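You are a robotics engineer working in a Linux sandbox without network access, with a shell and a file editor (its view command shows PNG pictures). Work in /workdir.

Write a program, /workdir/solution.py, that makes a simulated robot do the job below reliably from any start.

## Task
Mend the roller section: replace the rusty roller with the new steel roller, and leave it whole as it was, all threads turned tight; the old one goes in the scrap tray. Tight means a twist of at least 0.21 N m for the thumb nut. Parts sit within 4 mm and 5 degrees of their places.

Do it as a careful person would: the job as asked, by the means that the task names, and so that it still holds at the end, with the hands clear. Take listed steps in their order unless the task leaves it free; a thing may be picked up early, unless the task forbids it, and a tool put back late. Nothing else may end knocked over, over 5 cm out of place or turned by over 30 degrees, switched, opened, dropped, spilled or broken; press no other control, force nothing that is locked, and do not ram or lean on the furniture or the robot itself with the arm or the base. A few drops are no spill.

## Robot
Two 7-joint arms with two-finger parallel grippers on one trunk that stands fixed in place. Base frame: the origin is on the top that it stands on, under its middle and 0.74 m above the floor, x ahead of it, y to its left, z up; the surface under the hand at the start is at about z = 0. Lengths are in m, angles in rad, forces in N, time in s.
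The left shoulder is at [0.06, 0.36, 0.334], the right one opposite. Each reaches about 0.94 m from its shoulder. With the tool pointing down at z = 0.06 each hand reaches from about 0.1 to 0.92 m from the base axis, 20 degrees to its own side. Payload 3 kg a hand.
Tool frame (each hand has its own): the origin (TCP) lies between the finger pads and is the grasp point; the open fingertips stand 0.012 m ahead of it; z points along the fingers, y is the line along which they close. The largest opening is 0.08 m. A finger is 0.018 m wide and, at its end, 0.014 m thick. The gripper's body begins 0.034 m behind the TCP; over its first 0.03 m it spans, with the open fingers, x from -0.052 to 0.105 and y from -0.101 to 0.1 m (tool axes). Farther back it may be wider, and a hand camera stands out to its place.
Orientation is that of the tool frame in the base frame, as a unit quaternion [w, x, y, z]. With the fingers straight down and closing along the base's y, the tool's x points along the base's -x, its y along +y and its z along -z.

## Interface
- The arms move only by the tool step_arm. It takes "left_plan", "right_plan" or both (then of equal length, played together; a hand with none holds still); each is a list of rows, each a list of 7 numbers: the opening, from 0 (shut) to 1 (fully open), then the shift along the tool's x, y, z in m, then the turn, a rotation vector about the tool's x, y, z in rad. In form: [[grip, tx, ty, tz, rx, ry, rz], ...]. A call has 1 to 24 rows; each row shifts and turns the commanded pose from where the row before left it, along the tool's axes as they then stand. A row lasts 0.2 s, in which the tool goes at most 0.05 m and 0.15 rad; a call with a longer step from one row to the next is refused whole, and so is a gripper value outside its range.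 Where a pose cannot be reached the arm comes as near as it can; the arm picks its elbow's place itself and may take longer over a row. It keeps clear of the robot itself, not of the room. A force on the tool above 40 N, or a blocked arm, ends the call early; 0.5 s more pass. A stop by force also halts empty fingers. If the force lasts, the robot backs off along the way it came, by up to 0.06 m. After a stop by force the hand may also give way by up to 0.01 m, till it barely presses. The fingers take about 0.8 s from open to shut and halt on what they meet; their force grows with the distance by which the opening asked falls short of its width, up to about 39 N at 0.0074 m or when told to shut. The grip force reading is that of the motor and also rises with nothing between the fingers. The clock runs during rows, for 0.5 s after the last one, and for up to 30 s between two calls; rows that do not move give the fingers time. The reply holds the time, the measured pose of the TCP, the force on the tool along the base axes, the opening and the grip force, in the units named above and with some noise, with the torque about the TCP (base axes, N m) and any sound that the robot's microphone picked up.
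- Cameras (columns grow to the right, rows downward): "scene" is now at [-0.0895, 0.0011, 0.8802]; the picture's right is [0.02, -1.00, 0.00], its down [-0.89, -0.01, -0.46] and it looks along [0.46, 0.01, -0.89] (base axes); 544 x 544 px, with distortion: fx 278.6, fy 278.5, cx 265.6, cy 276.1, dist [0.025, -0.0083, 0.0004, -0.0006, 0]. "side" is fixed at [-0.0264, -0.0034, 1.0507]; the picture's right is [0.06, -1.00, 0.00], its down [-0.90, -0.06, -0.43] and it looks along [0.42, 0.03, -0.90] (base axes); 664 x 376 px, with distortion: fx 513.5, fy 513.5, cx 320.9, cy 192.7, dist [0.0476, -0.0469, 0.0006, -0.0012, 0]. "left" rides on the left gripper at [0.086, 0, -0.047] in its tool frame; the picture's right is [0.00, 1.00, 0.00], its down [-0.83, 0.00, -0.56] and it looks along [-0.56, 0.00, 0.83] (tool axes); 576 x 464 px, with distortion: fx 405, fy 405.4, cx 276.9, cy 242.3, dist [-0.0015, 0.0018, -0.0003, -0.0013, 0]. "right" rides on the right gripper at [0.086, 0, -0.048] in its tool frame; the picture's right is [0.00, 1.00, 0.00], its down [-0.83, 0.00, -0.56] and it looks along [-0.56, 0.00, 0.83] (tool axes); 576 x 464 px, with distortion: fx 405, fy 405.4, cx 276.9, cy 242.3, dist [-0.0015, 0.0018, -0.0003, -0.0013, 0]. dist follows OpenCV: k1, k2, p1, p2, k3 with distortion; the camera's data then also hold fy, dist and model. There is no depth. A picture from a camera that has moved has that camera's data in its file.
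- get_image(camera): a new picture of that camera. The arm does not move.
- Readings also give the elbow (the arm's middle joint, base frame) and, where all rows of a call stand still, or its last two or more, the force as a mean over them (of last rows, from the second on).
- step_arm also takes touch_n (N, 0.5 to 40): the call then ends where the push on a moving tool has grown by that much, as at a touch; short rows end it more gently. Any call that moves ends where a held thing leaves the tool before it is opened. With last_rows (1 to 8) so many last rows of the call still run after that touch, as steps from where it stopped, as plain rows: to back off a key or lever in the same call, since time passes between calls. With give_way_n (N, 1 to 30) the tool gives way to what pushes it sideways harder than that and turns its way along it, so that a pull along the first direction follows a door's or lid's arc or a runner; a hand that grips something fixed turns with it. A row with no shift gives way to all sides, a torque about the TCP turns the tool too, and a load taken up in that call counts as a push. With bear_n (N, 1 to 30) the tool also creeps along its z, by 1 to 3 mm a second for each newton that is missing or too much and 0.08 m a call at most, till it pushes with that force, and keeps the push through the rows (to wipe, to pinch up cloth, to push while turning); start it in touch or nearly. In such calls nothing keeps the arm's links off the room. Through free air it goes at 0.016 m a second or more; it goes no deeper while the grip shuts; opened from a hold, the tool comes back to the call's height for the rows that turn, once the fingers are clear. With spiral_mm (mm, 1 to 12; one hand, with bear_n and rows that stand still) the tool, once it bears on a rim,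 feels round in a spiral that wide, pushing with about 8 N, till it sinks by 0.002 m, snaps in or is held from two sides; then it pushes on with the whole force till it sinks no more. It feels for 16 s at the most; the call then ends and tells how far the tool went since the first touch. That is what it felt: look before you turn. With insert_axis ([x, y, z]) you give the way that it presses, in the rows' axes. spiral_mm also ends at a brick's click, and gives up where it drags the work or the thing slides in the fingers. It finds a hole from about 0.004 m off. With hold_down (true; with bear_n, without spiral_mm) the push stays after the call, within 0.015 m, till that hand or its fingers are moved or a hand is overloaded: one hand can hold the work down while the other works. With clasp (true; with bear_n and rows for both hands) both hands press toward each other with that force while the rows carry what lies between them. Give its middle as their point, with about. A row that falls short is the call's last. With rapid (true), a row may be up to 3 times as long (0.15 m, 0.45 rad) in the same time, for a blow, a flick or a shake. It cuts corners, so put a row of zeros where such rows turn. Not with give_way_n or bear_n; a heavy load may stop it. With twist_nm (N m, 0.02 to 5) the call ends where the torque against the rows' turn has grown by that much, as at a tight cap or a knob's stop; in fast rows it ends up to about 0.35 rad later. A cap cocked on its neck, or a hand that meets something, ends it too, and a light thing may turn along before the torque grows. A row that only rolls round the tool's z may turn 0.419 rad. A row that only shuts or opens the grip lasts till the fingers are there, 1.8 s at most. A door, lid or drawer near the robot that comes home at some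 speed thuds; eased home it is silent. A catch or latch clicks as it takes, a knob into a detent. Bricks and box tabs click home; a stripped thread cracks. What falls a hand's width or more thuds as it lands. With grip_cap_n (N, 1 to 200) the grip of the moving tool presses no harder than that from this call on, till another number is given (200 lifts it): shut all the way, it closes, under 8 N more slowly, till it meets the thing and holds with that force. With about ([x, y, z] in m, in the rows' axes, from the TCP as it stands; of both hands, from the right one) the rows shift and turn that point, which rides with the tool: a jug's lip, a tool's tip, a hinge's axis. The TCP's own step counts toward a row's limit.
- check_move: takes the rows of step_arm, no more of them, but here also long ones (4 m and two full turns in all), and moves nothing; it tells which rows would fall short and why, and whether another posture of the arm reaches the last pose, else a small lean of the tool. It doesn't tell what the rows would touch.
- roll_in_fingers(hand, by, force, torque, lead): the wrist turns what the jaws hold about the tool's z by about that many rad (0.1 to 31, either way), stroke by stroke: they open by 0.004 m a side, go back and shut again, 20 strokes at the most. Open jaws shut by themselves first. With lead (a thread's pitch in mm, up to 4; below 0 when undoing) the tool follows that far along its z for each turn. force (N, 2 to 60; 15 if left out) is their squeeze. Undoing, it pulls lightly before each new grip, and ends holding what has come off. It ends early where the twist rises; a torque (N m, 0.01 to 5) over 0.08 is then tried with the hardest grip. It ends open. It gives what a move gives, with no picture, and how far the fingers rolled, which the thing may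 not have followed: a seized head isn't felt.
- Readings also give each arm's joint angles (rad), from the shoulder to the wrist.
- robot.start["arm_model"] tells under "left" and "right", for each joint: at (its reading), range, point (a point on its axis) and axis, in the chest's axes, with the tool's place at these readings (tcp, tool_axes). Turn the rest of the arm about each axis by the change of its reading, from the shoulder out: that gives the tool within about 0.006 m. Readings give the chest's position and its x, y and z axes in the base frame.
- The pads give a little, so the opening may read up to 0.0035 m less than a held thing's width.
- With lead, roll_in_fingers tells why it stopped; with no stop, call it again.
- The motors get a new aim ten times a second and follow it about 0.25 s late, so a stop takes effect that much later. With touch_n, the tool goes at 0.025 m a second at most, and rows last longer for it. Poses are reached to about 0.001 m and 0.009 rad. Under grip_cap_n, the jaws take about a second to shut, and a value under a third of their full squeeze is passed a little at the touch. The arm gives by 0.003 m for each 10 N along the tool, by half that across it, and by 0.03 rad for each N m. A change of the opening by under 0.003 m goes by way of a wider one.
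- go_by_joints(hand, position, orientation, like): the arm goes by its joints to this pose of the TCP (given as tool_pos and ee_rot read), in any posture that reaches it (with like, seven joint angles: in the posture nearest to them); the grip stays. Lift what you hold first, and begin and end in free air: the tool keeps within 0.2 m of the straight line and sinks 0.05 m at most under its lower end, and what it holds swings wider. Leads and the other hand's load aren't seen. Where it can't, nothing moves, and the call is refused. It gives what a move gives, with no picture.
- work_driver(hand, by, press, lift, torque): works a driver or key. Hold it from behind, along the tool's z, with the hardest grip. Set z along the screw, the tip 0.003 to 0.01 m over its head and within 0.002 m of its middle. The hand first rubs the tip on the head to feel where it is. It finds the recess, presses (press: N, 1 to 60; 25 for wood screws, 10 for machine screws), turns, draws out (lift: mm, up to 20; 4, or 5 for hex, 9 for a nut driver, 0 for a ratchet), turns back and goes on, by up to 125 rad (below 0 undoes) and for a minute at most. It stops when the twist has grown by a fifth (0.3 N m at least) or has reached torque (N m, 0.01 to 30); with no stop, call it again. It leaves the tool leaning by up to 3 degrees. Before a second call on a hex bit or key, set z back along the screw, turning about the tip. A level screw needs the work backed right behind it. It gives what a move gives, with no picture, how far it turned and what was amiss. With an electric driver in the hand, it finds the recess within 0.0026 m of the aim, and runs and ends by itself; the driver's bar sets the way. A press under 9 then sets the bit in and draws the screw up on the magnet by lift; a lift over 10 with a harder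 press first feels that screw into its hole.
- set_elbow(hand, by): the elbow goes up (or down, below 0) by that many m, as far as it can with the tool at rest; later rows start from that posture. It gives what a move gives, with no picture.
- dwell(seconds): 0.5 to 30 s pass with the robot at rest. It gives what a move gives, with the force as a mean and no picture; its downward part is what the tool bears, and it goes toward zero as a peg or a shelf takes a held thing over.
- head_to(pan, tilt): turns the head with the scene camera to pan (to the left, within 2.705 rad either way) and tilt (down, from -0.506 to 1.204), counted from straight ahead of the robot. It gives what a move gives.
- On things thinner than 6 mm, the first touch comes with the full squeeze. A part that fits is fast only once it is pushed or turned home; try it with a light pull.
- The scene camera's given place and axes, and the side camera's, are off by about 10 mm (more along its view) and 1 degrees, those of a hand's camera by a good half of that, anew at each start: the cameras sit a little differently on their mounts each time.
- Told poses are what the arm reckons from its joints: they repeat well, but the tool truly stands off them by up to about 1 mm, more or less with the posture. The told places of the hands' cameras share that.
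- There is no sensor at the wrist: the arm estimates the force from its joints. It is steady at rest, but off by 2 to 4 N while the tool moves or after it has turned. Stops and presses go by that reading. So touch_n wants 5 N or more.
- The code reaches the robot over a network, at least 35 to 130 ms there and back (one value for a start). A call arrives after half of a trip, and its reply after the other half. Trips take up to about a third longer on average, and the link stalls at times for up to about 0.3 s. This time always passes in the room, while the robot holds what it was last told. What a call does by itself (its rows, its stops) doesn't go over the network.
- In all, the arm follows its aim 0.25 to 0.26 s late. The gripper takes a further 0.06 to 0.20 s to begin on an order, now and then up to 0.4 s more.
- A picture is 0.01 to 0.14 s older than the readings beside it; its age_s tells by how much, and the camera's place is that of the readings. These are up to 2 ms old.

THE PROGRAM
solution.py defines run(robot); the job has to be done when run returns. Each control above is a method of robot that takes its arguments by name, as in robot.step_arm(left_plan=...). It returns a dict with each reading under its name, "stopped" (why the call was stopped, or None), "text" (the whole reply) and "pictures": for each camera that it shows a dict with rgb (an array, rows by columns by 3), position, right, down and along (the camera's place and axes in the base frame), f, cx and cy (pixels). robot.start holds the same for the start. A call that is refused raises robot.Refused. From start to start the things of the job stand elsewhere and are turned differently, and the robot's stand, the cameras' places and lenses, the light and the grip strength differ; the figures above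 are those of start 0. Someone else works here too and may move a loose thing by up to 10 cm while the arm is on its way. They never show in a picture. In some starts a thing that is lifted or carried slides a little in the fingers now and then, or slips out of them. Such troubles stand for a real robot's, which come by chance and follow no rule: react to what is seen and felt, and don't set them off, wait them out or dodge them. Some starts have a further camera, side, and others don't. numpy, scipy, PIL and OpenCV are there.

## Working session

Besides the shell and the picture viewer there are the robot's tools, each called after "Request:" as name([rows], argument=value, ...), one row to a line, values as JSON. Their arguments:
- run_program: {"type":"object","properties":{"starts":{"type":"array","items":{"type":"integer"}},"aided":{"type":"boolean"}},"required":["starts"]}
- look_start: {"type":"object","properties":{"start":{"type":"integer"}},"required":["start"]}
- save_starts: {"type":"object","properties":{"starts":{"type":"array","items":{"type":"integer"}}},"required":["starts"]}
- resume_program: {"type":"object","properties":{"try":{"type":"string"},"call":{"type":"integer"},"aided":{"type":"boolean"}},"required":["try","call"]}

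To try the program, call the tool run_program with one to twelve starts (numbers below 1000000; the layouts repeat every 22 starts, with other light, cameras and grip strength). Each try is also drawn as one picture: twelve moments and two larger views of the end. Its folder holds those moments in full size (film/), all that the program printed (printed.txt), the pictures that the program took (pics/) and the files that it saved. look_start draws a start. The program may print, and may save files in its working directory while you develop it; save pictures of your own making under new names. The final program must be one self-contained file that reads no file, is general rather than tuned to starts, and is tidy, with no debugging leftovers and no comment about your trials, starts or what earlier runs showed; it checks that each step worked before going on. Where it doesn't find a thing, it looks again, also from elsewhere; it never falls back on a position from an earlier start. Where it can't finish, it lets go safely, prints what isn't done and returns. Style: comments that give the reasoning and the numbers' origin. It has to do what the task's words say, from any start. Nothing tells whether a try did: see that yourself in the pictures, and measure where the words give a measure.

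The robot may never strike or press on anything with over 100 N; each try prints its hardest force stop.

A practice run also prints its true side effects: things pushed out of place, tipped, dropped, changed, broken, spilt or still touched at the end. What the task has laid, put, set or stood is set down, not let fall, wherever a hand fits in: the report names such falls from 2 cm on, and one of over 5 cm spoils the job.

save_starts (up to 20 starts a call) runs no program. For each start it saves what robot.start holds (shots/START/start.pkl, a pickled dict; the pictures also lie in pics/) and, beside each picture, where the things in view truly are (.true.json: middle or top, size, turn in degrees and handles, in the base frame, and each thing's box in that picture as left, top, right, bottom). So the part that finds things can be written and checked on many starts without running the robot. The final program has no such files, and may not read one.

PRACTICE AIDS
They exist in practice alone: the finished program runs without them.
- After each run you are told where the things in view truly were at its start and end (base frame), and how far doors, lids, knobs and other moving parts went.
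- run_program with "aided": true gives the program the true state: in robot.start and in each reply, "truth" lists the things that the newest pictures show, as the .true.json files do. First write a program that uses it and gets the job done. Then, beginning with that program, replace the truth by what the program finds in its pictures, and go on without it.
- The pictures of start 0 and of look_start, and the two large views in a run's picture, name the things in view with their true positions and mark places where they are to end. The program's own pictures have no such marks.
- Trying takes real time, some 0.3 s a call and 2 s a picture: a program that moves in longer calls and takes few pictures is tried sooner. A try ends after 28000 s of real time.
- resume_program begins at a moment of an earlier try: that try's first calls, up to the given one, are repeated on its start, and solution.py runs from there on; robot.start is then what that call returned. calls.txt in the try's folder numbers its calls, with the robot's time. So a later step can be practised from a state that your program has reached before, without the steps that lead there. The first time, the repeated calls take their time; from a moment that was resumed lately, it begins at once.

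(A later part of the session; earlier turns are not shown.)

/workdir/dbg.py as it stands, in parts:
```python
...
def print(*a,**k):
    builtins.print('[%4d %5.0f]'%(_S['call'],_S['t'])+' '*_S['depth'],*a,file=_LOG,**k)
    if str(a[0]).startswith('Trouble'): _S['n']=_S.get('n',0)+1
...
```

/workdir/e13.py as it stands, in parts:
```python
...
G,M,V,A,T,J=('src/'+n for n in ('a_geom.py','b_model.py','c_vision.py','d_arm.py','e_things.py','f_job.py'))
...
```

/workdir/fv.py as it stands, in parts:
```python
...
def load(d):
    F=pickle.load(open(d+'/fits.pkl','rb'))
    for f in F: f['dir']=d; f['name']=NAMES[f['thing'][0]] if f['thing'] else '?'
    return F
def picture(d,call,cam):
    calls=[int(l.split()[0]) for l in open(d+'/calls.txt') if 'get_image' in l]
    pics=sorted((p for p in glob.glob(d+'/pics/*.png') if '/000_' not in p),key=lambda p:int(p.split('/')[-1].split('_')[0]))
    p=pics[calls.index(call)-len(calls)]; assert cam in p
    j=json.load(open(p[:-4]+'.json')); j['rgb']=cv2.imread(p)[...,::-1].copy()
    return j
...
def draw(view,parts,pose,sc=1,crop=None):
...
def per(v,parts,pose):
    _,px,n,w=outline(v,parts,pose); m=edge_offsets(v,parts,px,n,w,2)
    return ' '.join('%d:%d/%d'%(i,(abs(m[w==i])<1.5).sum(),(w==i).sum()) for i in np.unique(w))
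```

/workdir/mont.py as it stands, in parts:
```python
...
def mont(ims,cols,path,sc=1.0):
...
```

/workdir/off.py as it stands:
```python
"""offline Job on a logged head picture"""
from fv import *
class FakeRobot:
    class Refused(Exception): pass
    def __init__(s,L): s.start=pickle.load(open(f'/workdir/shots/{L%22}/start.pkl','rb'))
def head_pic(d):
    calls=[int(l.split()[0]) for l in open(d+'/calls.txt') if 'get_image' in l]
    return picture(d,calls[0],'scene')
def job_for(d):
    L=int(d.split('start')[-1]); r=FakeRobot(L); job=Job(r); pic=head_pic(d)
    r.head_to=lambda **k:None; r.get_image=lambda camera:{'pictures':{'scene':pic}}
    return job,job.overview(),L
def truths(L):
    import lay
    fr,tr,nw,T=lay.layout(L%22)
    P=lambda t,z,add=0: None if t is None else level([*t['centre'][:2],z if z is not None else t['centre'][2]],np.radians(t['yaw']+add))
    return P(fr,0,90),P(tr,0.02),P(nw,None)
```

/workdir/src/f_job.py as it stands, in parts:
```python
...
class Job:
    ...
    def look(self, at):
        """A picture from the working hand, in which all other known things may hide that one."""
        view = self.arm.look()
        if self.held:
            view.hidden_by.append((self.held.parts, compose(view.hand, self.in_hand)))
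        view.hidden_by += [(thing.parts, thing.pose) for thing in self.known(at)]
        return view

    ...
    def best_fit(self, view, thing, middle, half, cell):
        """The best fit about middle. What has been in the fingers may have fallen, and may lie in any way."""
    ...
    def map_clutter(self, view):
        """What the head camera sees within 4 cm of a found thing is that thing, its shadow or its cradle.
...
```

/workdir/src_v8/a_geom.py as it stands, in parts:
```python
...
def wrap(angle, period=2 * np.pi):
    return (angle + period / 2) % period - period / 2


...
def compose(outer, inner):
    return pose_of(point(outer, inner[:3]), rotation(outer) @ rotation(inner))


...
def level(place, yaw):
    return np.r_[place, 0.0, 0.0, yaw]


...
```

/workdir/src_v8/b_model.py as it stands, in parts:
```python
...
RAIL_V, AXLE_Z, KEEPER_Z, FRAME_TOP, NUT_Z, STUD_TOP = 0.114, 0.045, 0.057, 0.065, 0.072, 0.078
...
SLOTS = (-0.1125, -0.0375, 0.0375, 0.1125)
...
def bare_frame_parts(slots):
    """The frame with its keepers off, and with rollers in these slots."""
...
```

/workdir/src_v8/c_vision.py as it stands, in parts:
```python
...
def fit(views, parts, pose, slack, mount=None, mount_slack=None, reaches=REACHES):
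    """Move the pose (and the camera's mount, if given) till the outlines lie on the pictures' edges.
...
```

Request:
run_program(starts=[308,310,312,314,316,318,320,321,323,325,327,329])

```text
start 308: the program ran to its end; ended at 1314 s after 570 calls; force stops 0; side effects: none; picture: runs/043_start308/film.png
truly, at the start (base frame, m): roller section frame middle [0.354, 0.014, 0.039], turned -80.0 degrees; steel roller middle [0.244, -0.006, 0.045], turned -80.0 degrees; steel roller middle [0.273, 0.345, 0.028], turned -71.0 degrees; steel roller middle [0.391, 0.021, 0.045], turned -80.0 degrees; steel roller middle [0.465, 0.034, 0.045], turned -80.0 degrees; yellow keeper bar middle [0.334, 0.127, 0.057], turned -80.0 degrees; yellow keeper bar middle [0.374, -0.098, 0.057], turned -80.0 degrees; thumb nut middle [0.334, 0.127, 0.072], turned -80.0 degrees; thumb nut middle [0.374, -0.098, 0.072], turned -80.0 degrees; rusty roller middle [0.317, 0.008, 0.045], turned -80.0 degrees; scrap tray top [0.265, -0.315, 0.004], turned -90.0 degrees; tool box lid middle [0.689, 0.47, 0.167], turned to -0.0 degrees (shut 0.0, open 105.0); leaflet middle [0.695, -0.045, 0.133], turned -91.0 degrees; tool box middle [0.69, 0.47, 0.062], turned -92.0 degrees; roller cradle middle [0.273, 0.345, 0.01], turned -71.0 degrees; scrap tray middle [0.265, -0.315, 0.02], turned -90.0 degrees
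truly, at the end (base frame, m): roller section frame middle [0.354, 0.014, 0.039], turned -80.0 degrees; steel roller middle [0.243, -0.006, 0.045], turned -80.0 degrees; steel roller middle [0.318, 0.007, 0.045], turned 100.0 degrees; steel roller middle [0.391, 0.021, 0.045], turned -80.0 degrees; steel roller middle [0.465, 0.034, 0.045], turned -80.0 degrees; yellow keeper bar middle [0.334, 0.126, 0.057], turned -80.0 degrees; yellow keeper bar middle [0.374, -0.097, 0.057], turned -80.0 degrees; thumb nut middle [0.334, 0.127, 0.072], turned -122.0 degrees; thumb nut middle [0.374, -0.098, 0.072], turned 178.0 degrees; rusty roller middle [0.265, -0.317, 0.024], turned -90.0 degrees; scrap tray top [0.265, -0.315, 0.004], turned -90.0 degrees
truly, parts that move: tool box lid turns from 0 (shut) to 105 (open) degrees: -0 at the start, -0 to -0 on the way, -0 at the end

start 310: the program ran to its end; ended at 1381 s after 579 calls; force stops 0; side effects: none; picture: runs/043_start310/film.png
truly, at the start (base frame, m): roller section frame middle [0.224, -0.025, 0.039], turned -84.0 degrees; steel roller middle [0.112, -0.036, 0.045], turned -84.0 degrees; steel roller middle [0.344, 0.295, 0.028], turned -64.0 degrees; steel roller middle [0.261, -0.021, 0.045], turned -84.0 degrees; steel roller middle [0.336, -0.014, 0.045], turned -84.0 degrees; yellow keeper bar middle [0.212, 0.088, 0.057], turned -84.0 degrees; yellow keeper bar middle [0.235, -0.139, 0.057], turned -84.0 degrees; thumb nut middle [0.212, 0.088, 0.072], turned -84.0 degrees; thumb nut middle [0.235, -0.139, 0.072], turned -84.0 degrees; rusty roller middle [0.186, -0.029, 0.045], turned -84.0 degrees; scrap tray top [0.265, -0.365, 0.004], turned -90.0 degrees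; scrap tray middle [0.265, -0.365, 0.02], turned -90.0 degrees; leaflet middle [0.686, -0.071, 0.133], turned -89.0 degrees; tool box lid middle [0.689, 0.42, 0.167], turned to -0.0 degrees (shut 0.0, open 105.0); safety goggles middle [0.68, -0.57, 0.037], turned -65.0 degrees
truly, at the end (base frame, m): roller section frame middle [0.223, -0.025, 0.039], turned -84.0 degrees; steel roller middle [0.112, -0.036, 0.045], turned -84.0 degrees; steel roller middle [0.186, -0.029, 0.045], turned 96.0 degrees; steel roller middle [0.261, -0.021, 0.045], turned -84.0 degrees; steel roller middle [0.335, -0.014, 0.045], turned -84.0 degrees; yellow keeper bar middle [0.212, 0.089, 0.057], turned -84.0 degrees; yellow keeper bar middle [0.234, -0.139, 0.057], turned -84.0 degrees; thumb nut middle [0.212, 0.088, 0.072], turned 100.0 degrees; thumb nut middle [0.235, -0.139, 0.072], turned -29.0 degrees; rusty roller middle [0.266, -0.365, 0.024], turned -91.0 degrees; scrap tray top [0.265, -0.365, 0.004], turned -90.0 degrees
truly, parts that move: tool box lid turns from 0 (shut) to 105 (open) degrees: -0 at the start, -0 to -0 on the way, -0 at the end

start 312: the program ran to its end; ended at 1428 s after 712 calls; force stops 0; side effects: none; picture: runs/043_start312/film.png
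truly, at the start (base frame, m): roller section frame middle [0.276, 0.13, 0.039], turned -81.0 degrees; steel roller middle [0.165, 0.113, 0.045], turned -81.0 degrees; steel roller middle [0.256, 0.428, 0.028], turned -56.0 degrees; steel roller middle [0.313, 0.136, 0.045], turned -81.0 degrees; steel roller middle [0.387, 0.147, 0.045], turned -81.0 degrees; yellow keeper bar middle [0.259, 0.243, 0.057], turned -81.0 degrees; yellow keeper bar middle [0.293, 0.017, 0.057], turned -81.0 degrees; thumb nut middle [0.259, 0.243, 0.072], turned -81.0 degrees; thumb nut middle [0.293, 0.017, 0.072], turned -81.0 degrees; rusty roller middle [0.239, 0.124, 0.045], turned -81.0 degrees; scrap tray top [0.265, -0.215, 0.004], turned -90.0 degrees; leaflet middle [0.64, 0.072, 0.133], turned -74.0 degrees; tool box lid middle [0.689, 0.57, 0.167], turned to -0.0 degrees (shut 0.0, open 105.0); tool box middle [0.69, 0.57, 0.062], turned -92.0 degrees; roller cradle middle [0.256, 0.428, 0.01], turned -56.0 degrees; safety goggles middle [0.68, -0.42, 0.037], turned -65.0 degrees
truly, at the end (base frame, m): roller section frame middle [0.276, 0.129, 0.039], turned -81.0 degrees; steel roller middle [0.165, 0.113, 0.045], turned -81.0 degrees; steel roller middle [0.239, 0.125, 0.045], turned -82.0 degrees; steel roller middle [0.313, 0.135, 0.045], turned -81.0 degrees; steel roller middle [0.387, 0.147, 0.045], turned -81.0 degrees; yellow keeper bar middle [0.258, 0.242, 0.057], turned -81.0 degrees; yellow keeper bar middle [0.293, 0.017, 0.057], turned -81.0 degrees; thumb nut middle [0.259, 0.242, 0.072], turned -121.0 degrees; thumb nut middle [0.293, 0.017, 0.072], turned 54.0 degrees; rusty roller middle [0.265, -0.216, 0.024], turned 90.0 degrees; scrap tray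 top [0.265, -0.215, 0.004], turned -90.0 degrees
truly, parts that move: tool box lid turns from 0 (shut) to 105 (open) degrees: -0 at the start, -0 to -0 on the way, -0 at the end
Trouble: the thumb nut is no longer where it was.

start 314: the program ran to its end; ended at 1412 s after 678 calls; force stops 0; side effects: none; picture: runs/043_start314/film.png
truly, at the start (base frame, m): roller section frame middle [0.341, -0.013, 0.039], turned -89.0 degrees; steel roller middle [0.228, -0.015, 0.045], turned -89.0 degrees; steel roller middle [0.245, 0.268, 0.028], turned -69.0 degrees; steel roller middle [0.378, -0.012, 0.045], turned -89.0 degrees; steel roller middle [0.453, -0.011, 0.045], turned -89.0 degrees; yellow keeper bar middle [0.339, 0.101, 0.057], turned -89.0 degrees; yellow keeper bar middle [0.343, -0.127, 0.057], turned -89.0 degrees; thumb nut middle [0.339, 0.101, 0.072], turned -89.0 degrees; thumb nut middle [0.343, -0.127, 0.072], turned -89.0 degrees; rusty roller middle [0.303, -0.014, 0.045], turned -89.0 degrees; scrap tray top [0.265, -0.365, 0.004], turned -90.0 degrees; tool box lid middle [0.689, 0.42, 0.167], turned to -0.0 degrees (shut 0.0, open 105.0); leaflet middle [0.623, -0.058, 0.133], turned -94.0 degrees; tool box middle [0.69, 0.42, 0.062], turned -92.0 degrees; scrap tray middle [0.265, -0.365, 0.02], turned -90.0 degrees; safety goggles middle [0.68, -0.57, 0.037], turned -65.0 degrees
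truly, at the end (base frame, m): roller section frame middle [0.341, -0.013, 0.039], turned -89.0 degrees; steel roller middle [0.228, -0.015, 0.045], turned -89.0 degrees; steel roller middle [0.303, -0.014, 0.045], turned 91.0 degrees; steel roller middle [0.378, -0.012, 0.045], turned -89.0 degrees; steel roller middle [0.453, -0.011, 0.045], turned -89.0 degrees; yellow keeper bar middle [0.339, 0.1, 0.057], turned -89.0 degrees; yellow keeper bar middle [0.343, -0.127, 0.057], turned -89.0 degrees; thumb nut middle [0.339, 0.101, 0.072], turned 117.0 degrees; thumb nut middle [0.343, -0.127, 0.072], turned -78.0 degrees; rusty roller middle [0.265, -0.365, 0.024], turned -91.0 degrees; scrap tray top [0.265, -0.365, 0.004], turned -90.0 degrees
truly, parts that move: tool box lid turns from 0 (shut) to 105 (open) degrees: -0 at the start, -0 to -0 on the way, -0 at the end
Trouble: the thumb nut is no longer where it was.

start 316: the program ran to its end; ended at 1416 s after 594 calls; force stops 0; side effects: none; picture: runs/043_start316/film.png
truly, at the start (base frame, m): roller section frame middle [0.298, 0.003, 0.039], turned -77.0 degrees; steel roller middle [0.188, -0.022, 0.045], turned -77.0 degrees; steel roller middle [0.402, 0.345, 0.02], turned 93.0 degrees; steel roller middle [0.334, 0.012, 0.045], turned -77.0 degrees; steel roller middle [0.408, 0.028, 0.045], turned -77.0 degrees; yellow keeper bar middle [0.272, 0.114, 0.057], turned -77.0 degrees; yellow keeper bar middle [0.323, -0.108, 0.057], turned -77.0 degrees; thumb nut middle [0.272, 0.114, 0.072], turned -77.0 degrees; thumb nut middle [0.323, -0.108, 0.072], turned -77.0 degrees; rusty roller middle [0.261, -0.005, 0.045], turned -77.0 degrees; scrap tray top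 [0.265, -0.365, 0.004], turned -90.0 degrees; tool box lid middle [0.689, 0.42, 0.167], turned to -0.0 degrees (shut 0.0, open 105.0); tool box middle [0.69, 0.42, 0.062], turned -92.0 degrees; leaflet middle [0.66, -0.107, 0.133], turned -94.0 degrees; safety goggles middle [0.68, -0.57, 0.037], turned -65.0 degrees
truly, at the end (base frame, m): roller section frame middle [0.298, 0.003, 0.039], turned -77.0 degrees; steel roller middle [0.188, -0.022, 0.045], turned -77.0 degrees; steel roller middle [0.26, -0.004, 0.045], turned -77.0 degrees; steel roller middle [0.334, 0.012, 0.045], turned -77.0 degrees; steel roller middle [0.407, 0.029, 0.045], turned -77.0 degrees; yellow keeper bar middle [0.272, 0.115, 0.057], turned -77.0 degrees; yellow keeper bar middle [0.323, -0.108, 0.057], turned -77.0 degrees; thumb nut middle [0.272, 0.115, 0.072], turned 30.0 degrees; thumb nut middle [0.323, -0.108, 0.072], turned 166.0 degrees; rusty roller middle [0.265, -0.364, 0.024], turned -91.0 degrees; scrap tray top [0.265, -0.365, 0.004], turned -90.0 degrees
truly, parts that move: tool box lid turns from 0 (shut) to 105 (open) degrees: -0 at the start, -0 to -0 on the way, -0 at the end

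start 318: the program ran to its end; ended at 1657 s after 751 calls; force stops 0; side effects: none; picture: runs/043_start318/film.png
truly, at the start (base frame, m): roller section frame middle [0.282, 0.038, 0.039], turned -90.0 degrees; steel roller middle [0.169, 0.039, 0.045], turned -90.0 degrees; steel roller middle [0.386, 0.326, 0.02], turned 97.0 degrees; steel roller middle [0.319, 0.038, 0.045], turned -90.0 degrees; steel roller middle [0.394, 0.038, 0.045], turned -90.0 degrees; yellow keeper bar middle [0.282, 0.152, 0.057], turned -90.0 degrees; yellow keeper bar middle [0.281, -0.076, 0.057], turned -90.0 degrees; thumb nut middle [0.282, 0.152, 0.072], turned -90.0 degrees; thumb nut middle [0.281, -0.076, 0.072], turned -90.0 degrees; rusty roller middle [0.244, 0.039, 0.045], turned -90.0 degrees; scrap tray top [0.265, -0.265, 0.004], turned -90.0 degrees; tool box lid middle [0.689, 0.52, 0.167], turned to -0.0 degrees (shut 0.0, open 105.0); safety goggles middle [0.68, -0.47, 0.037], turned -65.0 degrees; leaflet middle [0.657, 0.031, 0.133], turned -103.0 degrees; tool box middle [0.69, 0.52, 0.062], turned -92.0 degrees; scrap tray middle [0.265, -0.265, 0.02], turned -90.0 degrees
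truly, at the end (base frame, m): roller section frame middle [0.281, 0.038, 0.039], turned -90.0 degrees; steel roller middle [0.169, 0.039, 0.045], turned -90.0 degrees; steel roller middle [0.243, 0.039, 0.045], turned 90.0 degrees; steel roller middle [0.319, 0.037, 0.045], turned -90.0 degrees; steel roller middle [0.394, 0.037, 0.045], turned -90.0 degrees; yellow keeper bar middle [0.282, 0.152, 0.057], turned -90.0 degrees; yellow keeper bar middle [0.28, -0.076, 0.057], turned -90.0 degrees; thumb nut middle [0.282, 0.152, 0.072], turned 173.0 degrees; thumb nut middle [0.28, -0.076, 0.072], turned 167.0 degrees; rusty roller middle [0.266, -0.265, 0.024], turned -90.0 degrees; scrap tray top [0.265, -0.265, 0.004], turned -90.0 degrees
truly, parts that move: tool box lid turns from 0 (shut) to 105 (open) degrees: -0 at the start, -0 to -0 on the way, -0 at the end
Trouble: the right arm stopped in row 9 (right hand): the held thing left the tool; the commanded pose is now the measured one.
Trouble: the right arm stopped in row 3 (right hand): the held thing left the tool; the commanded pose is now the measured one.
Trouble: the right arm stopped in row 9 (right hand): the held thing left the tool; the commanded pose is now the measured one.
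Trouble: the keeper is no longer where it was.

start 320: the program ran to its end; ended at 1322 s after 593 calls; force stops 0; side effects: none; picture: runs/043_start320/film.png
truly, at the start (base frame, m): roller section frame middle [0.311, 0.15, 0.039], turned -80.0 degrees; steel roller middle [0.2, 0.131, 0.045], turned -80.0 degrees; steel roller middle [0.422, 0.457, 0.02], turned 115.0 degrees; steel roller middle [0.348, 0.156, 0.045], turned -80.0 degrees; steel roller middle [0.422, 0.168, 0.045], turned -80.0 degrees; yellow keeper bar middle [0.292, 0.262, 0.057], turned -80.0 degrees; yellow keeper bar middle [0.33, 0.037, 0.057], turned -80.0 degrees; thumb nut middle [0.292, 0.262, 0.072], turned -80.0 degrees; thumb nut middle [0.33, 0.037, 0.072], turned -80.0 degrees; rusty roller middle [0.274, 0.143, 0.045], turned -80.0 degrees; scrap tray top [0.265, -0.165, 0.004], turned -90.0 degrees; tool box lid middle [0.689, 0.62, 0.167], turned to -0.0 degrees (shut 0.0, open 105.0); leaflet middle [0.681, 0.056, 0.133], turned -89.0 degrees; tool box middle [0.69, 0.62, 0.062], turned -92.0 degrees; roller cradle middle [0.25, 0.46, 0.01], turned -90.0 degrees
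truly, at the end (base frame, m): roller section frame middle [0.311, 0.149, 0.039], turned -80.0 degrees; steel roller middle [0.2, 0.131, 0.045], turned -80.0 degrees; steel roller middle [0.274, 0.144, 0.045], turned -81.0 degrees; steel roller middle [0.348, 0.155, 0.045], turned -80.0 degrees; steel roller middle [0.422, 0.168, 0.045], turned -80.0 degrees; yellow keeper bar middle [0.292, 0.262, 0.057], turned -81.0 degrees; yellow keeper bar middle [0.33, 0.037, 0.057], turned -80.0 degrees; thumb nut middle [0.292, 0.261, 0.072], turned 139.0 degrees; thumb nut middle [0.33, 0.037, 0.072], turned 15.0 degrees; rusty roller middle [0.266, -0.166, 0.024], turned 90.0 degrees; scrap tray top [0.265, -0.165, 0.004], turned -90.0 degrees
truly, parts that move: tool box lid turns from 0 (shut) to 105 (open) degrees: -0 at the start, -0 to -0 on the way, -0 at the end
Trouble: the left arm fell short.

start 321: the program ran to its end; ended at 1362 s after 629 calls; force stops 0; side effects: none; picture: runs/043_start321/film.png
truly, at the start (base frame, m): roller section frame middle [0.362, 0.07, 0.039], turned -88.0 degrees; steel roller middle [0.25, 0.065, 0.045], turned -88.0 degrees; steel roller middle [0.22, 0.329, 0.028], turned -125.0 degrees; steel roller middle [0.399, 0.072, 0.045], turned -88.0 degrees; steel roller middle [0.474, 0.075, 0.045], turned -88.0 degrees; yellow keeper bar middle [0.357, 0.184, 0.057], turned -88.0 degrees; yellow keeper bar middle [0.367, -0.044, 0.057], turned -88.0 degrees; thumb nut middle [0.357, 0.184, 0.072], turned -88.0 degrees; thumb nut middle [0.367, -0.044, 0.072], turned -88.0 degrees; rusty roller middle [0.324, 0.069, 0.045], turned -88.0 degrees; scrap tray top [0.265, -0.265, 0.004], turned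 -90.0 degrees; tool box lid middle [0.689, 0.52, 0.167], turned to -0.0 degrees (shut 0.0, open 105.0); leaflet middle [0.696, 0.02, 0.133], turned -88.0 degrees; tool box middle [0.69, 0.52, 0.062], turned -92.0 degrees; scrap tray middle [0.265, -0.265, 0.02], turned -90.0 degrees; safety goggles middle [0.68, -0.47, 0.037], turned -65.0 degrees
truly, at the end (base frame, m): roller section frame middle [0.362, 0.07, 0.039], turned -88.0 degrees; steel roller middle [0.249, 0.065, 0.045], turned -88.0 degrees; steel roller middle [0.325, 0.067, 0.045], turned 92.0 degrees; steel roller middle [0.399, 0.072, 0.045], turned -88.0 degrees; steel roller middle [0.474, 0.075, 0.045], turned -88.0 degrees; yellow keeper bar middle [0.357, 0.184, 0.057], turned -87.0 degrees; yellow keeper bar middle [0.367, -0.044, 0.057], turned -88.0 degrees; thumb nut middle [0.357, 0.184, 0.072], turned 130.0 degrees; thumb nut middle [0.367, -0.044, 0.072], turned 156.0 degrees; rusty roller middle [0.265, -0.264, 0.024], turned -90.0 degrees; scrap tray top [0.265, -0.265, 0.004], turned -90.0 degrees
truly, parts that move: tool box lid turns from 0 (shut) to 105 (open) degrees: -0 at the start, -0 to -0 on the way, -0 at the end
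Trouble: the keeper is no longer where it was.

start 323: the program ran to its end; ended at 4472 s after 1245 calls; force stops 2, the hardest at 40 N; side effects: rs cradle was pushed out of place; picture: runs/043_start323/film.png
truly, at the start (base frame, m): roller section frame middle [0.336, -0.126, 0.039], turned -89.0 degrees; steel roller middle [0.223, -0.128, 0.045], turned -89.0 degrees; steel roller middle [0.174, 0.175, 0.02], turned 87.0 degrees; steel roller middle [0.373, -0.125, 0.045], turned -89.0 degrees; steel roller middle [0.448, -0.124, 0.045], turned -89.0 degrees; yellow keeper bar middle [0.333, -0.012, 0.057], turned -89.0 degrees; yellow keeper bar middle [0.338, -0.24, 0.057], turned -89.0 degrees; thumb nut middle [0.333, -0.012, 0.072], turned -89.0 degrees; thumb nut middle [0.338, -0.24, 0.072], turned -89.0 degrees; rusty roller middle [0.298, -0.127, 0.045], turned -89.0 degrees; scrap tray top [0.265, -0.465, 0.004], turned -90.0 degrees; leaflet middle [0.647, -0.129, 0.133], turned -87.0 degrees; tool box lid middle [0.689, 0.32, 0.167], turned to -0.0 degrees (shut 0.0, open 105.0); tool box middle [0.69, 0.32, 0.062], turned -92.0 degrees; safety goggles middle [0.68, -0.67, 0.037], turned -65.0 degrees; scrap tray middle [0.265, -0.465, 0.02], turned -90.0 degrees
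truly, at the end (base frame, m): roller section frame middle [0.335, -0.126, 0.039], turned -89.0 degrees; steel roller middle [0.223, -0.128, 0.045], turned -89.0 degrees; steel roller middle [0.298, -0.126, 0.045], turned -89.0 degrees; steel roller middle [0.373, -0.125, 0.045], turned -89.0 degrees; steel roller middle [0.448, -0.124, 0.045], turned -89.0 degrees; yellow keeper bar middle [0.333, -0.012, 0.057], turned -89.0 degrees; yellow keeper bar middle [0.294, 0.102, 0.011], turned 133.0 degrees; thumb nut middle [0.362, 0.04, 0.008], turned 136.0 degrees; thumb nut middle [0.347, -0.36, 0.008], turned 149.0 degrees; rusty roller middle [0.267, -0.454, 0.024], turned -91.0 degrees; scrap tray top [0.265, -0.465, 0.004], turned -90.0 degrees
truly, parts that move: tool box lid turns from 0 (shut) to 105 (open) degrees: -0 at the start, -0 to -0 on the way, -0 at the end
Trouble: the left arm stopped in row 8 (left hand): the held thing left the tool; the commanded pose is now the measured one.
Trouble: the left arm stopped in row 10 (left hand): the held thing left the tool; the commanded pose is now the measured one.
Trouble: the keeper was not found.
Trouble: the keeper cannot be brought into the hand.
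Trouble: the keeper cannot be brought into the hand.
Trouble: the keeper was not found.
Trouble: the keeper was not found.
Not done: put on the keeper, put on the thumb nut, put on the thumb nut.

start 325: the program ran to its end; ended at 706 s after 357 calls; force stops 1, the hardest at 40 N; side effects: none; picture: runs/043_start325/film.png
truly, at the start (base frame, m): roller section frame middle [0.282, -0.134, 0.039], turned -88.0 degrees; steel roller middle [0.17, -0.138, 0.045], turned -88.0 degrees; steel roller middle [0.158, 0.145, 0.028], turned -120.0 degrees; steel roller middle [0.32, -0.133, 0.045], turned -88.0 degrees; steel roller middle [0.395, -0.131, 0.045], turned -88.0 degrees; yellow keeper bar middle [0.279, -0.02, 0.057], turned -88.0 degrees; yellow keeper bar middle [0.286, -0.248, 0.057], turned -88.0 degrees; thumb nut middle [0.279, -0.02, 0.072], turned -88.0 degrees; thumb nut middle [0.286, -0.248, 0.072], turned -88.0 degrees; rusty roller middle [0.245, -0.136, 0.045], turned -88.0 degrees; scrap tray top [0.265, -0.465, 0.004], turned -90.0 degrees; leaflet middle [0.665, -0.235, 0.133], turned -98.0 degrees; scrap tray middle [0.265, -0.465, 0.02], turned -90.0 degrees; safety goggles middle [0.68, -0.67, 0.037], turned -65.0 degrees; tool box lid middle [0.689, 0.32, 0.167], turned to -0.0 degrees (shut 0.0, open 105.0)
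truly, at the end (base frame, m): roller section frame middle [0.282, -0.134, 0.039], turned -88.0 degrees; steel roller middle [0.17, -0.138, 0.045], turned -88.0 degrees; steel roller middle [0.245, -0.137, 0.045], turned 92.0 degrees; steel roller middle [0.32, -0.134, 0.045], turned -88.0 degrees; steel roller middle [0.395, -0.131, 0.045], turned -88.0 degrees; yellow keeper bar middle [0.416, 0.319, 0.007], turned -43.0 degrees; yellow keeper bar middle [0.386, 0.185, 0.007], turned -42.0 degrees; thumb nut middle [0.43, 0.109, 0.008], turned -137.0 degrees; thumb nut middle [0.386, -0.357, 0.008], turned -73.0 degrees; rusty roller middle [0.267, -0.454, 0.024], turned -90.0 degrees; scrap tray top [0.265, -0.465, 0.004], turned -90.0 degrees
truly, parts that move: tool box lid turns from 0 (shut) to 105 (open) degrees: -0 at the start, -0 to -0 on the way, -0 at the end
Trouble: the right arm fell short.
Trouble: the right arm fell short.
Trouble: the right arm fell short.
Trouble: the right arm fell short.
Trouble: the right arm fell short.
Trouble: the right arm fell short.
Trouble: the right arm fell short.
Not done: put on the new roller, put on the keeper, put on the keeper, put on the thumb nut, put on the thumb nut.

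start 327: the program ran to its end; ended at 1266 s after 547 calls; force stops 1, the hardest at 40 N; side effects: none; picture: runs/043_start327/film.png
truly, at the start (base frame, m): roller section frame middle [0.23, 0.064, 0.039], turned -85.0 degrees; steel roller middle [0.118, 0.054, 0.045], turned -85.0 degrees; steel roller middle [0.455, 0.361, 0.02], turned 43.0 degrees; steel roller middle [0.267, 0.067, 0.045], turned -85.0 degrees; steel roller middle [0.342, 0.074, 0.045], turned -85.0 degrees; yellow keeper bar middle [0.219, 0.177, 0.057], turned -85.0 degrees; yellow keeper bar middle [0.24, -0.05, 0.057], turned -85.0 degrees; thumb nut middle [0.219, 0.177, 0.072], turned -85.0 degrees; thumb nut middle [0.24, -0.05, 0.072], turned -85.0 degrees; rusty roller middle [0.192, 0.06, 0.045], turned -85.0 degrees; scrap tray top [0.265, -0.265, 0.004], turned -90.0 degrees; tool box lid middle [0.689, 0.52, 0.167], turned to -0.0 degrees (shut 0.0, open 105.0); leaflet middle [0.658, -0.034, 0.133], turned -84.0 degrees; tool box middle [0.69, 0.52, 0.062], turned -92.0 degrees; safety goggles middle [0.68, -0.47, 0.037], turned -65.0 degrees
truly, at the end (base frame, m): roller section frame middle [0.229, 0.063, 0.039], turned -85.0 degrees; steel roller middle [0.117, 0.053, 0.045], turned -85.0 degrees; steel roller middle [0.192, 0.06, 0.045], turned 95.0 degrees; steel roller middle [0.267, 0.067, 0.045], turned -85.0 degrees; steel roller middle [0.341, 0.073, 0.045], turned -85.0 degrees; yellow keeper bar middle [0.219, 0.177, 0.057], turned -85.0 degrees; yellow keeper bar middle [0.239, -0.05, 0.057], turned -85.0 degrees; thumb nut middle [0.219, 0.177, 0.072], turned -70.0 degrees; thumb nut middle [0.24, -0.05, 0.072], turned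 -121.0 degrees; rusty roller middle [0.265, -0.266, 0.024], turned 90.0 degrees; scrap tray top [0.265, -0.265, 0.004], turned -90.0 degrees
truly, parts that move: tool box lid turns from 0 (shut) to 105 (open) degrees: -0 at the start, -0 to -0 on the way, -0 at the end

start 329: the program ran to its end; ended at 1308 s after 563 calls; force stops 1, the hardest at 40 N; side effects: none; picture: runs/043_start329/film.png
truly, at the start (base frame, m): roller section frame middle [0.394, -0.027, 0.039], turned -91.0 degrees; steel roller middle [0.281, -0.024, 0.045], turned -91.0 degrees; steel roller middle [0.136, 0.16, 0.02], turned -90.0 degrees; steel roller middle [0.431, -0.027, 0.045], turned -91.0 degrees; steel roller middle [0.506, -0.029, 0.045], turned -91.0 degrees; yellow keeper bar middle [0.396, 0.087, 0.057], turned -91.0 degrees; yellow keeper bar middle [0.391, -0.14, 0.057], turned -91.0 degrees; thumb nut middle [0.396, 0.087, 0.072], turned -91.0 degrees; thumb nut middle [0.391, -0.14, 0.072], turned -91.0 degrees; rusty roller middle [0.356, -0.026, 0.045], turned -91.0 degrees; scrap tray top [0.265, -0.365, 0.004], turned -90.0 degrees; tool box lid middle [0.689, 0.42, 0.167], turned to -0.0 degrees (shut 0.0, open 105.0); leaflet middle [0.684, -0.108, 0.133], turned -86.0 degrees; scrap tray middle [0.265, -0.365, 0.02], turned -90.0 degrees; tool box middle [0.69, 0.42, 0.062], turned -92.0 degrees
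truly, at the end (base frame, m): roller section frame middle [0.393, -0.027, 0.039], turned -91.0 degrees; steel roller middle [0.281, -0.024, 0.045], turned -91.0 degrees; steel roller middle [0.355, -0.027, 0.045], turned 89.0 degrees; steel roller middle [0.431, -0.027, 0.045], turned -91.0 degrees; steel roller middle [0.506, -0.029, 0.045], turned -91.0 degrees; yellow keeper bar middle [0.396, 0.088, 0.057], turned -91.0 degrees; yellow keeper bar middle [0.391, -0.141, 0.057], turned -91.0 degrees; thumb nut middle [0.396, 0.087, 0.072], turned -32.0 degrees; thumb nut middle [0.391, -0.141, 0.072], turned 149.0 degrees; rusty roller middle [0.266, -0.366, 0.024], turned -90.0 degrees; scrap tray top [0.265, -0.365, 0.004], turned -90.0 degrees
truly, parts that move: tool box lid turns from 0 (shut) to 105 (open) degrees: -0 at the start, -0 to -0 on the way, -0 at the end
Trouble: the hand met something on its way to the keeper.
```

```bash
cd /workdir; tail -45 runs/043_start325/calls.txt | tr '\n' ';' | cut -c1-1500; echo; ls runs/043_start325/pics | tail -8; ls runs/043_start323/pics | wc -l; cat t37.py
```

```text
313 640.0 s check_move;314 644.5 s step_arm;315 644.6 s get_image;316 645.5 s step_arm;317 646.4 s step_arm;318 647.2 s step_arm;319 648.0 s step_arm;320 648.9 s step_arm;321 649.7 s step_arm;322 651.7 s step_arm;323 652.5 s step_arm;324 653.9 s step_arm;325 655.4 s step_arm;326 656.4 s step_arm;327 657.3 s check_move;328 662.8 s step_arm;329 665.5 s step_arm;330 665.6 s get_image;331 665.9 s get_image;332 667.5 s step_arm;333 670.5 s step_arm;334 674.5 s step_arm;335 675.6 s step_arm;336 677.6 s step_arm;337 678.6 s step_arm;338 679.6 s step_arm;339 680.4 s step_arm;340 681.5 s step_arm;341 682.3 s step_arm;342 683.3 s step_arm;343 684.1 s step_arm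;344 685.2 s step_arm;345 686.0 s step_arm;346 687.0 s step_arm;347 687.9 s step_arm;348 688.9 s step_arm;349 689.7 s step_arm;350 690.5 s step_arm;351 691.3 s step_arm;352 692.6 s go_by_joints;353 696.4 s go_by_joints;354 698.7 s go_by_joints;355 701.0 s go_by_joints;356 703.3 s go_by_joints;357 706.0 s go_by_joints;

356_right.json
356_right.png
359_right.json
359_right.png
374_right.json
374_right.png
375_right.json
375_right.png
358
"""t37.py RUN_start:call ... pictures at or after those calls"""
from fv import *
ims=[]
for a in sys.argv[1:]:
    d,c=a.split(':'); d='runs/'+d
    calls=[int(l.split()[0]) for l in open(d+'/calls.txt') if 'get_image' in l]
    pics=sorted((p for p in glob.glob(d+'/pics/*.png') if '/000_' not in p),key=lambda p:int(p.split('/')[-1].split('_')[0]))
    k=next(k for k,x in enumerate(calls) if x>=int(c)); ims.append(label(cv2.imread(pics[k])[...,::-1].copy(),'%s %d'%(d[5:],calls[k])))
mont(ims,3 if len(ims)!=4 else 2,'v/a.png',0.8)
```

View /workdir/runs/043_start325/film.png

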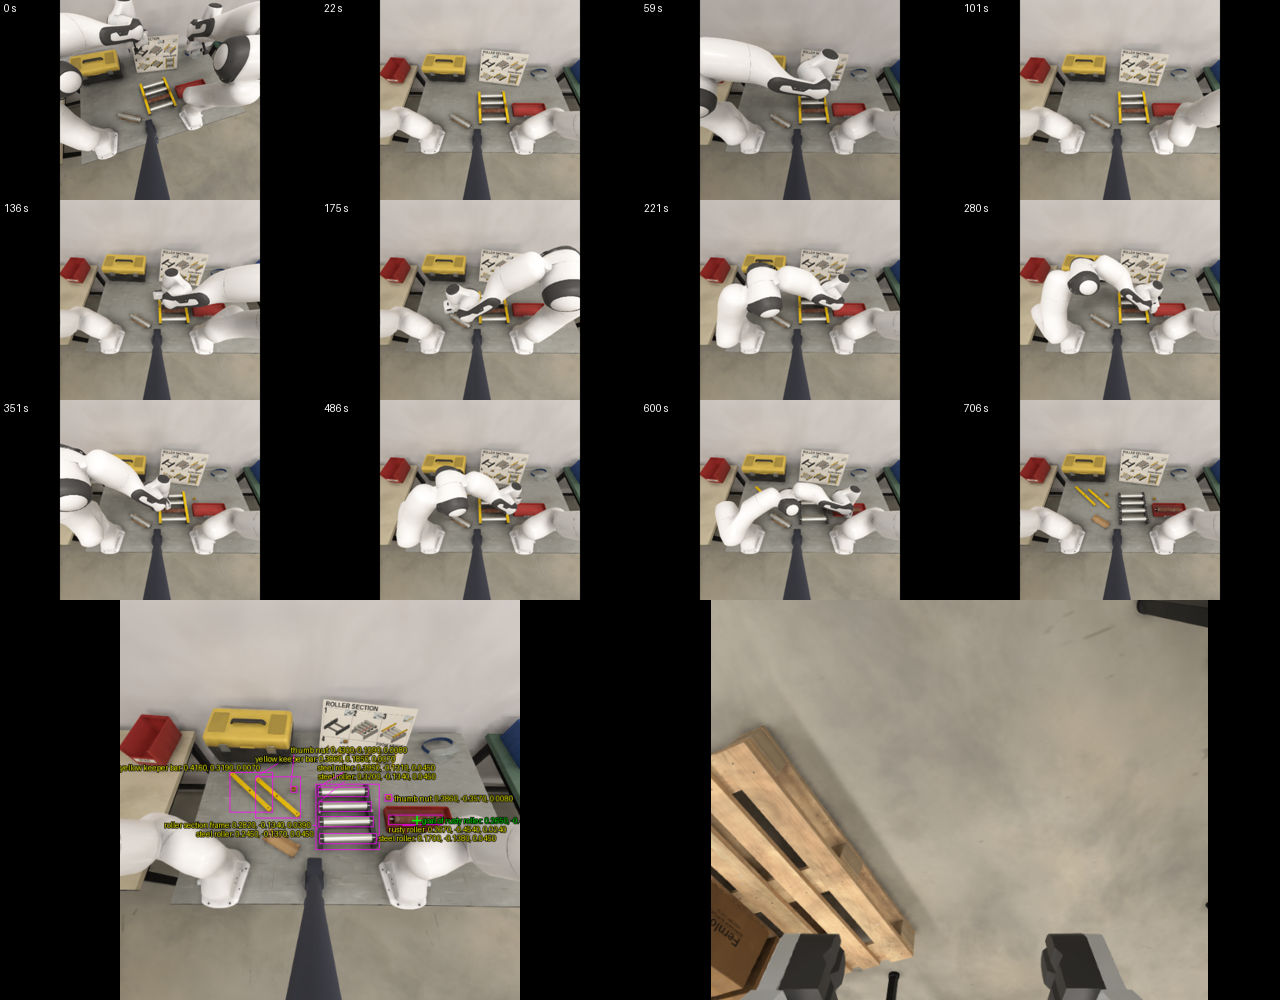

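View /workdir/runs/043_start323/film.png

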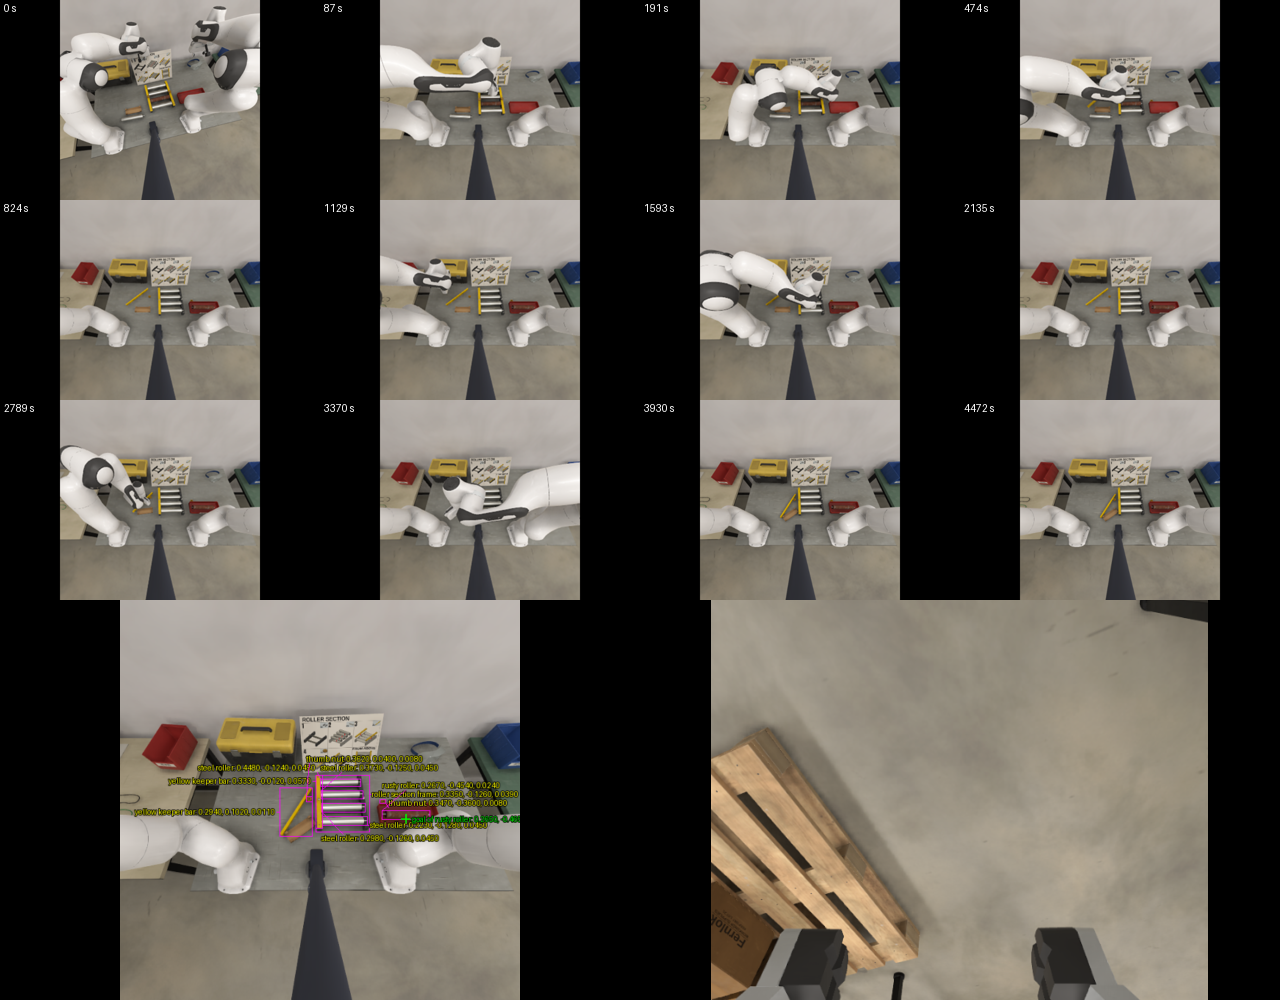

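```bash
cd /workdir; export OMP_NUM_THREADS=1; python3 - <<'E'
import pickle,numpy as np
s=pickle.load(open('shots/0/start.pkl','rb')); print(np.round(s['arm_model']['right']['range'],2).tolist())
L=[l.split() for l in open('runs/043_start323/calls.txt')]
prev=0
out=[]
for l in L:
    c,t=int(l[0]),float(l[1])
    if l[3]=='get_image' and 330<c<760: out.append('%d@%d'%(c,t))
print(' '.join(out))
E
python3 t37.py 043_start323:385 043_start323:400 043_start323:410 043_start323:420 043_start323:430 043_start323:445
```

```text
[[-2.86, 2.86], [-1.73, 1.73], [-2.86, 2.86], [0.1, 3.04], [-2.86, 2.86], [-0.58, 3.12], [-3.65, 2.08]]
348@658 352@665 356@674 371@692 372@693 385@709 397@736 400@741 423@765 426@785 438@838 450@880 453@909 460@949 467@969 479@1011 482@1041 485@1070 488@1090 491@1107 494@1131 506@1186 517@1226 520@1242 523@1273 534@1320 546@1356 549@1386 552@1420 555@1442 558@1468 561@1499 564@1520 567@1539 570@1564 573@1597 576@1623 587@1669 600@1716 603@1749 615@1801 627@1845 630@1876 637@1910 644@1930 656@1973 659@2004 662@2032 665@2051 668@2069 671@2094 683@2150 694@2192 697@2210 700@2236 711@2287 723@2326 726@2356 729@2391 732@2413 735@2439 738@2444 751@2460 754@2488
```

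View /workdir/v/a.png

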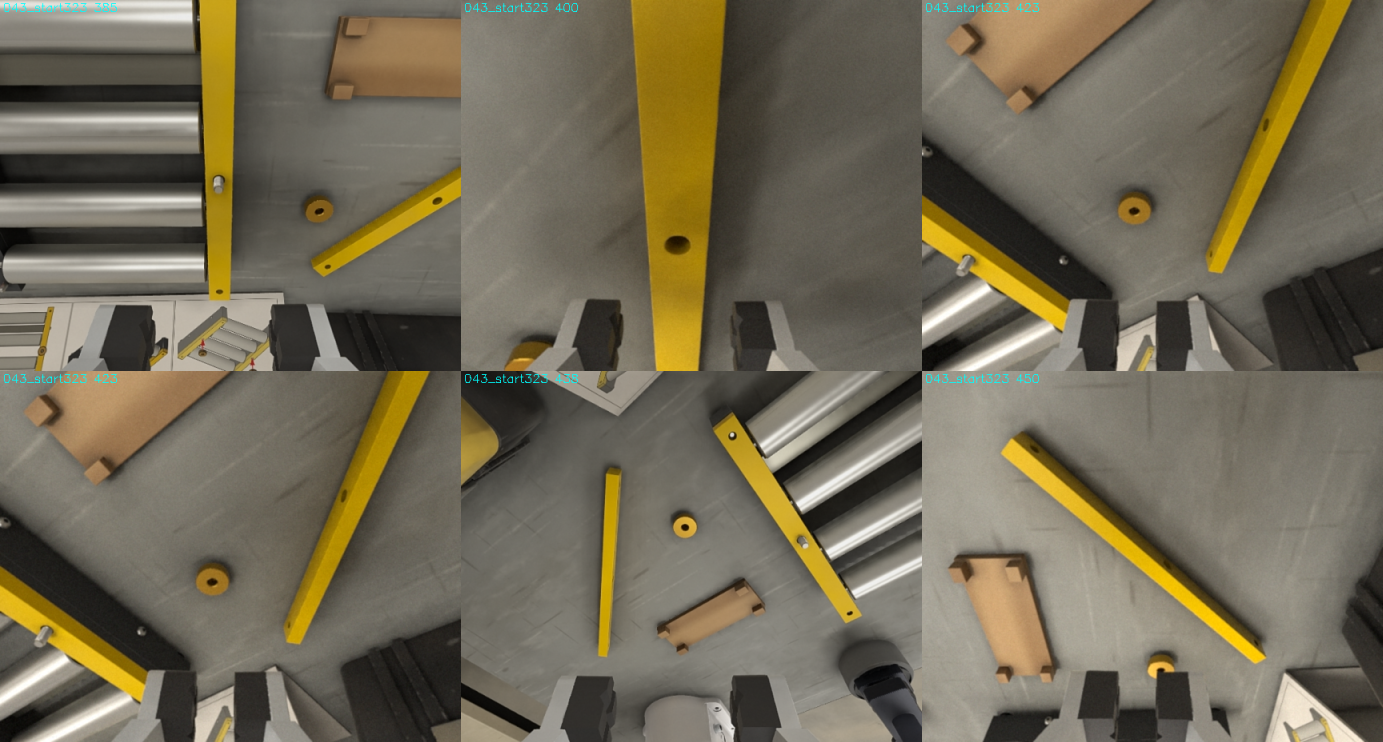

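```bash
cd /workdir; export OMP_NUM_THREADS=1; cat > cl.py <<'E'
"""offline Job for a clean run (no fits.pkl): calibrates from its pictures"""
from off import *
import os,lay
def shots(d):
    calls=[int(l.split()[0]) for l in open(d+'/calls.txt') if 'get_image' in l]
    pics=sorted((p for p in glob.glob(d+'/pics/*.png') if '/000_' not in p),key=lambda p:int(p.split('/')[-1].split('_')[0]))
    return [(c,p.split('_')[-1][:-4]) for c,p in zip(calls,pics)]
def hand_view(job,d,call,gap=0.04):
    cam=dict(shots(d))[call]; arm=job.arms[cam=='right']
    pic=picture(d,call,cam); arm.robot.get_image=lambda camera:{'pictures':{cam:pic}}; arm.gap=gap; job.arm=arm
    return arm
def clean_job(d):
    job,view,L=job_for(d); fr,tr,nw=truths(L); job.frame.pose,job.tray.pose,job.new.pose=fr,tr,nw
    job.frame.pose[5]=wrap(job.frame.pose[5],np.pi)
    if not os.path.exists(d+'/mounts.pkl'):
        S=[s for s in shots(d) if s[1]!='scene']; M={}
        for k in (0,6):
            views=[hand_view(job,d,c,0.08).look() for c,_ in S[k:k+6]]
            frame,M[S[k][1]],share=fit(views,job.frame.parts,job.frame.pose,[0.01,0.01,0.001,0.002,0.002,0.03],np.zeros(6),[0.006]*3+[0.012]*3); print(S[k],share,frame)
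        pickle.dump((M,frame),open(d+'/mounts.pkl','wb'))
    M,job.frame.pose=pickle.load(open(d+'/mounts.pkl','rb'))
    for a in job.arms: a.mount=M[a.side]
    job.map_clutter(view)
    job.idle=[u for u in SLOTS if u!=SLOTS[1]]; job.frame.parts=bare_frame_parts(job.idle)
    job.old.seat=job.new.seat=level([SLOTS[1],0,AXLE_Z],np.pi/2)
    for t in (job.old,*job.keepers,*job.nuts): t.pose=compose(job.frame.pose,t.seat)
    return job
E
cat > t47.py <<'E'
from cl import *
d='runs/043_start323'; job=clean_job(d); K=job.keepers[0]; K.handled=True
job.new.pose=job.old.pose; job.old.pose=level([0.267,-0.454,0.024],1.57)
job.nuts[0].pose=level([0.347,-0.36,0.0075],0); job.nuts[1].pose=level([0.362,0.04,0.0075],0)
ims=[]
for c in (423,426,438,450,453,460):
    hand_view(job,d,c); v=job.look(K); t=time.process_time()
    s,p=job.best_fit(v,K,np.array([0.36,0.17,0.007]),0.2,0.003)
    print(c,round(s,2),p,per(v,K.parts,p),'cpu %.1f'%(time.process_time()-t)); ims.append(draw(v,K.parts,p))
mont(ims,3,'v/a.png',0.9)
E
python3 t47.py
```

```text
(18, 'left') 0.92935478122552 [ 0.3359 -0.1262 -0.0002  0.0002  0.0002  0.0212]
(46, 'right') 0.9514889615218263 [ 0.3359 -0.1268 -0.0001 -0.0011 -0.0005  0.0218]
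423 0.89 [0.4017 0.2273 0.0088 1.5512 0.0026 2.3224] 0:150/150 1:5/8 3:8/8 cpu 6.1
426 0.66 [ 0.4004  0.2267  0.0107  1.5991 -0.0033  2.3227] 0:190/192 2:0/8 4:0/8 6:6/8 cpu 10.0
438 0.72 [0.3968 0.2316 0.0091 1.4822 0.0348 2.3186] 0:95/96 1:4/8 3:4/8 5:4/8 cpu 8.7
450 0.7 [ 0.4001  0.2267  0.0102  1.5988 -0.0009  2.3241] 0:168/169 2:0/8 4:1/8 6:8/8 cpu 10.0
453 0.72 [0.4001 0.2266 0.0103 1.5941 0.0014 2.325 ] 0:189/191 2:1/8 4:1/8 6:8/8 cpu 9.8Traceback (most recent call last):
  File "/workdir/t47.py", line 7, in <module>
    hand_view(job,d,c); v=job.look(K); t=time.process_time()
                          ~~~~~~~~^^^
  File "<string>", line 160, in look
  File "<string>", line 219, in look
KeyError: 'left'
```

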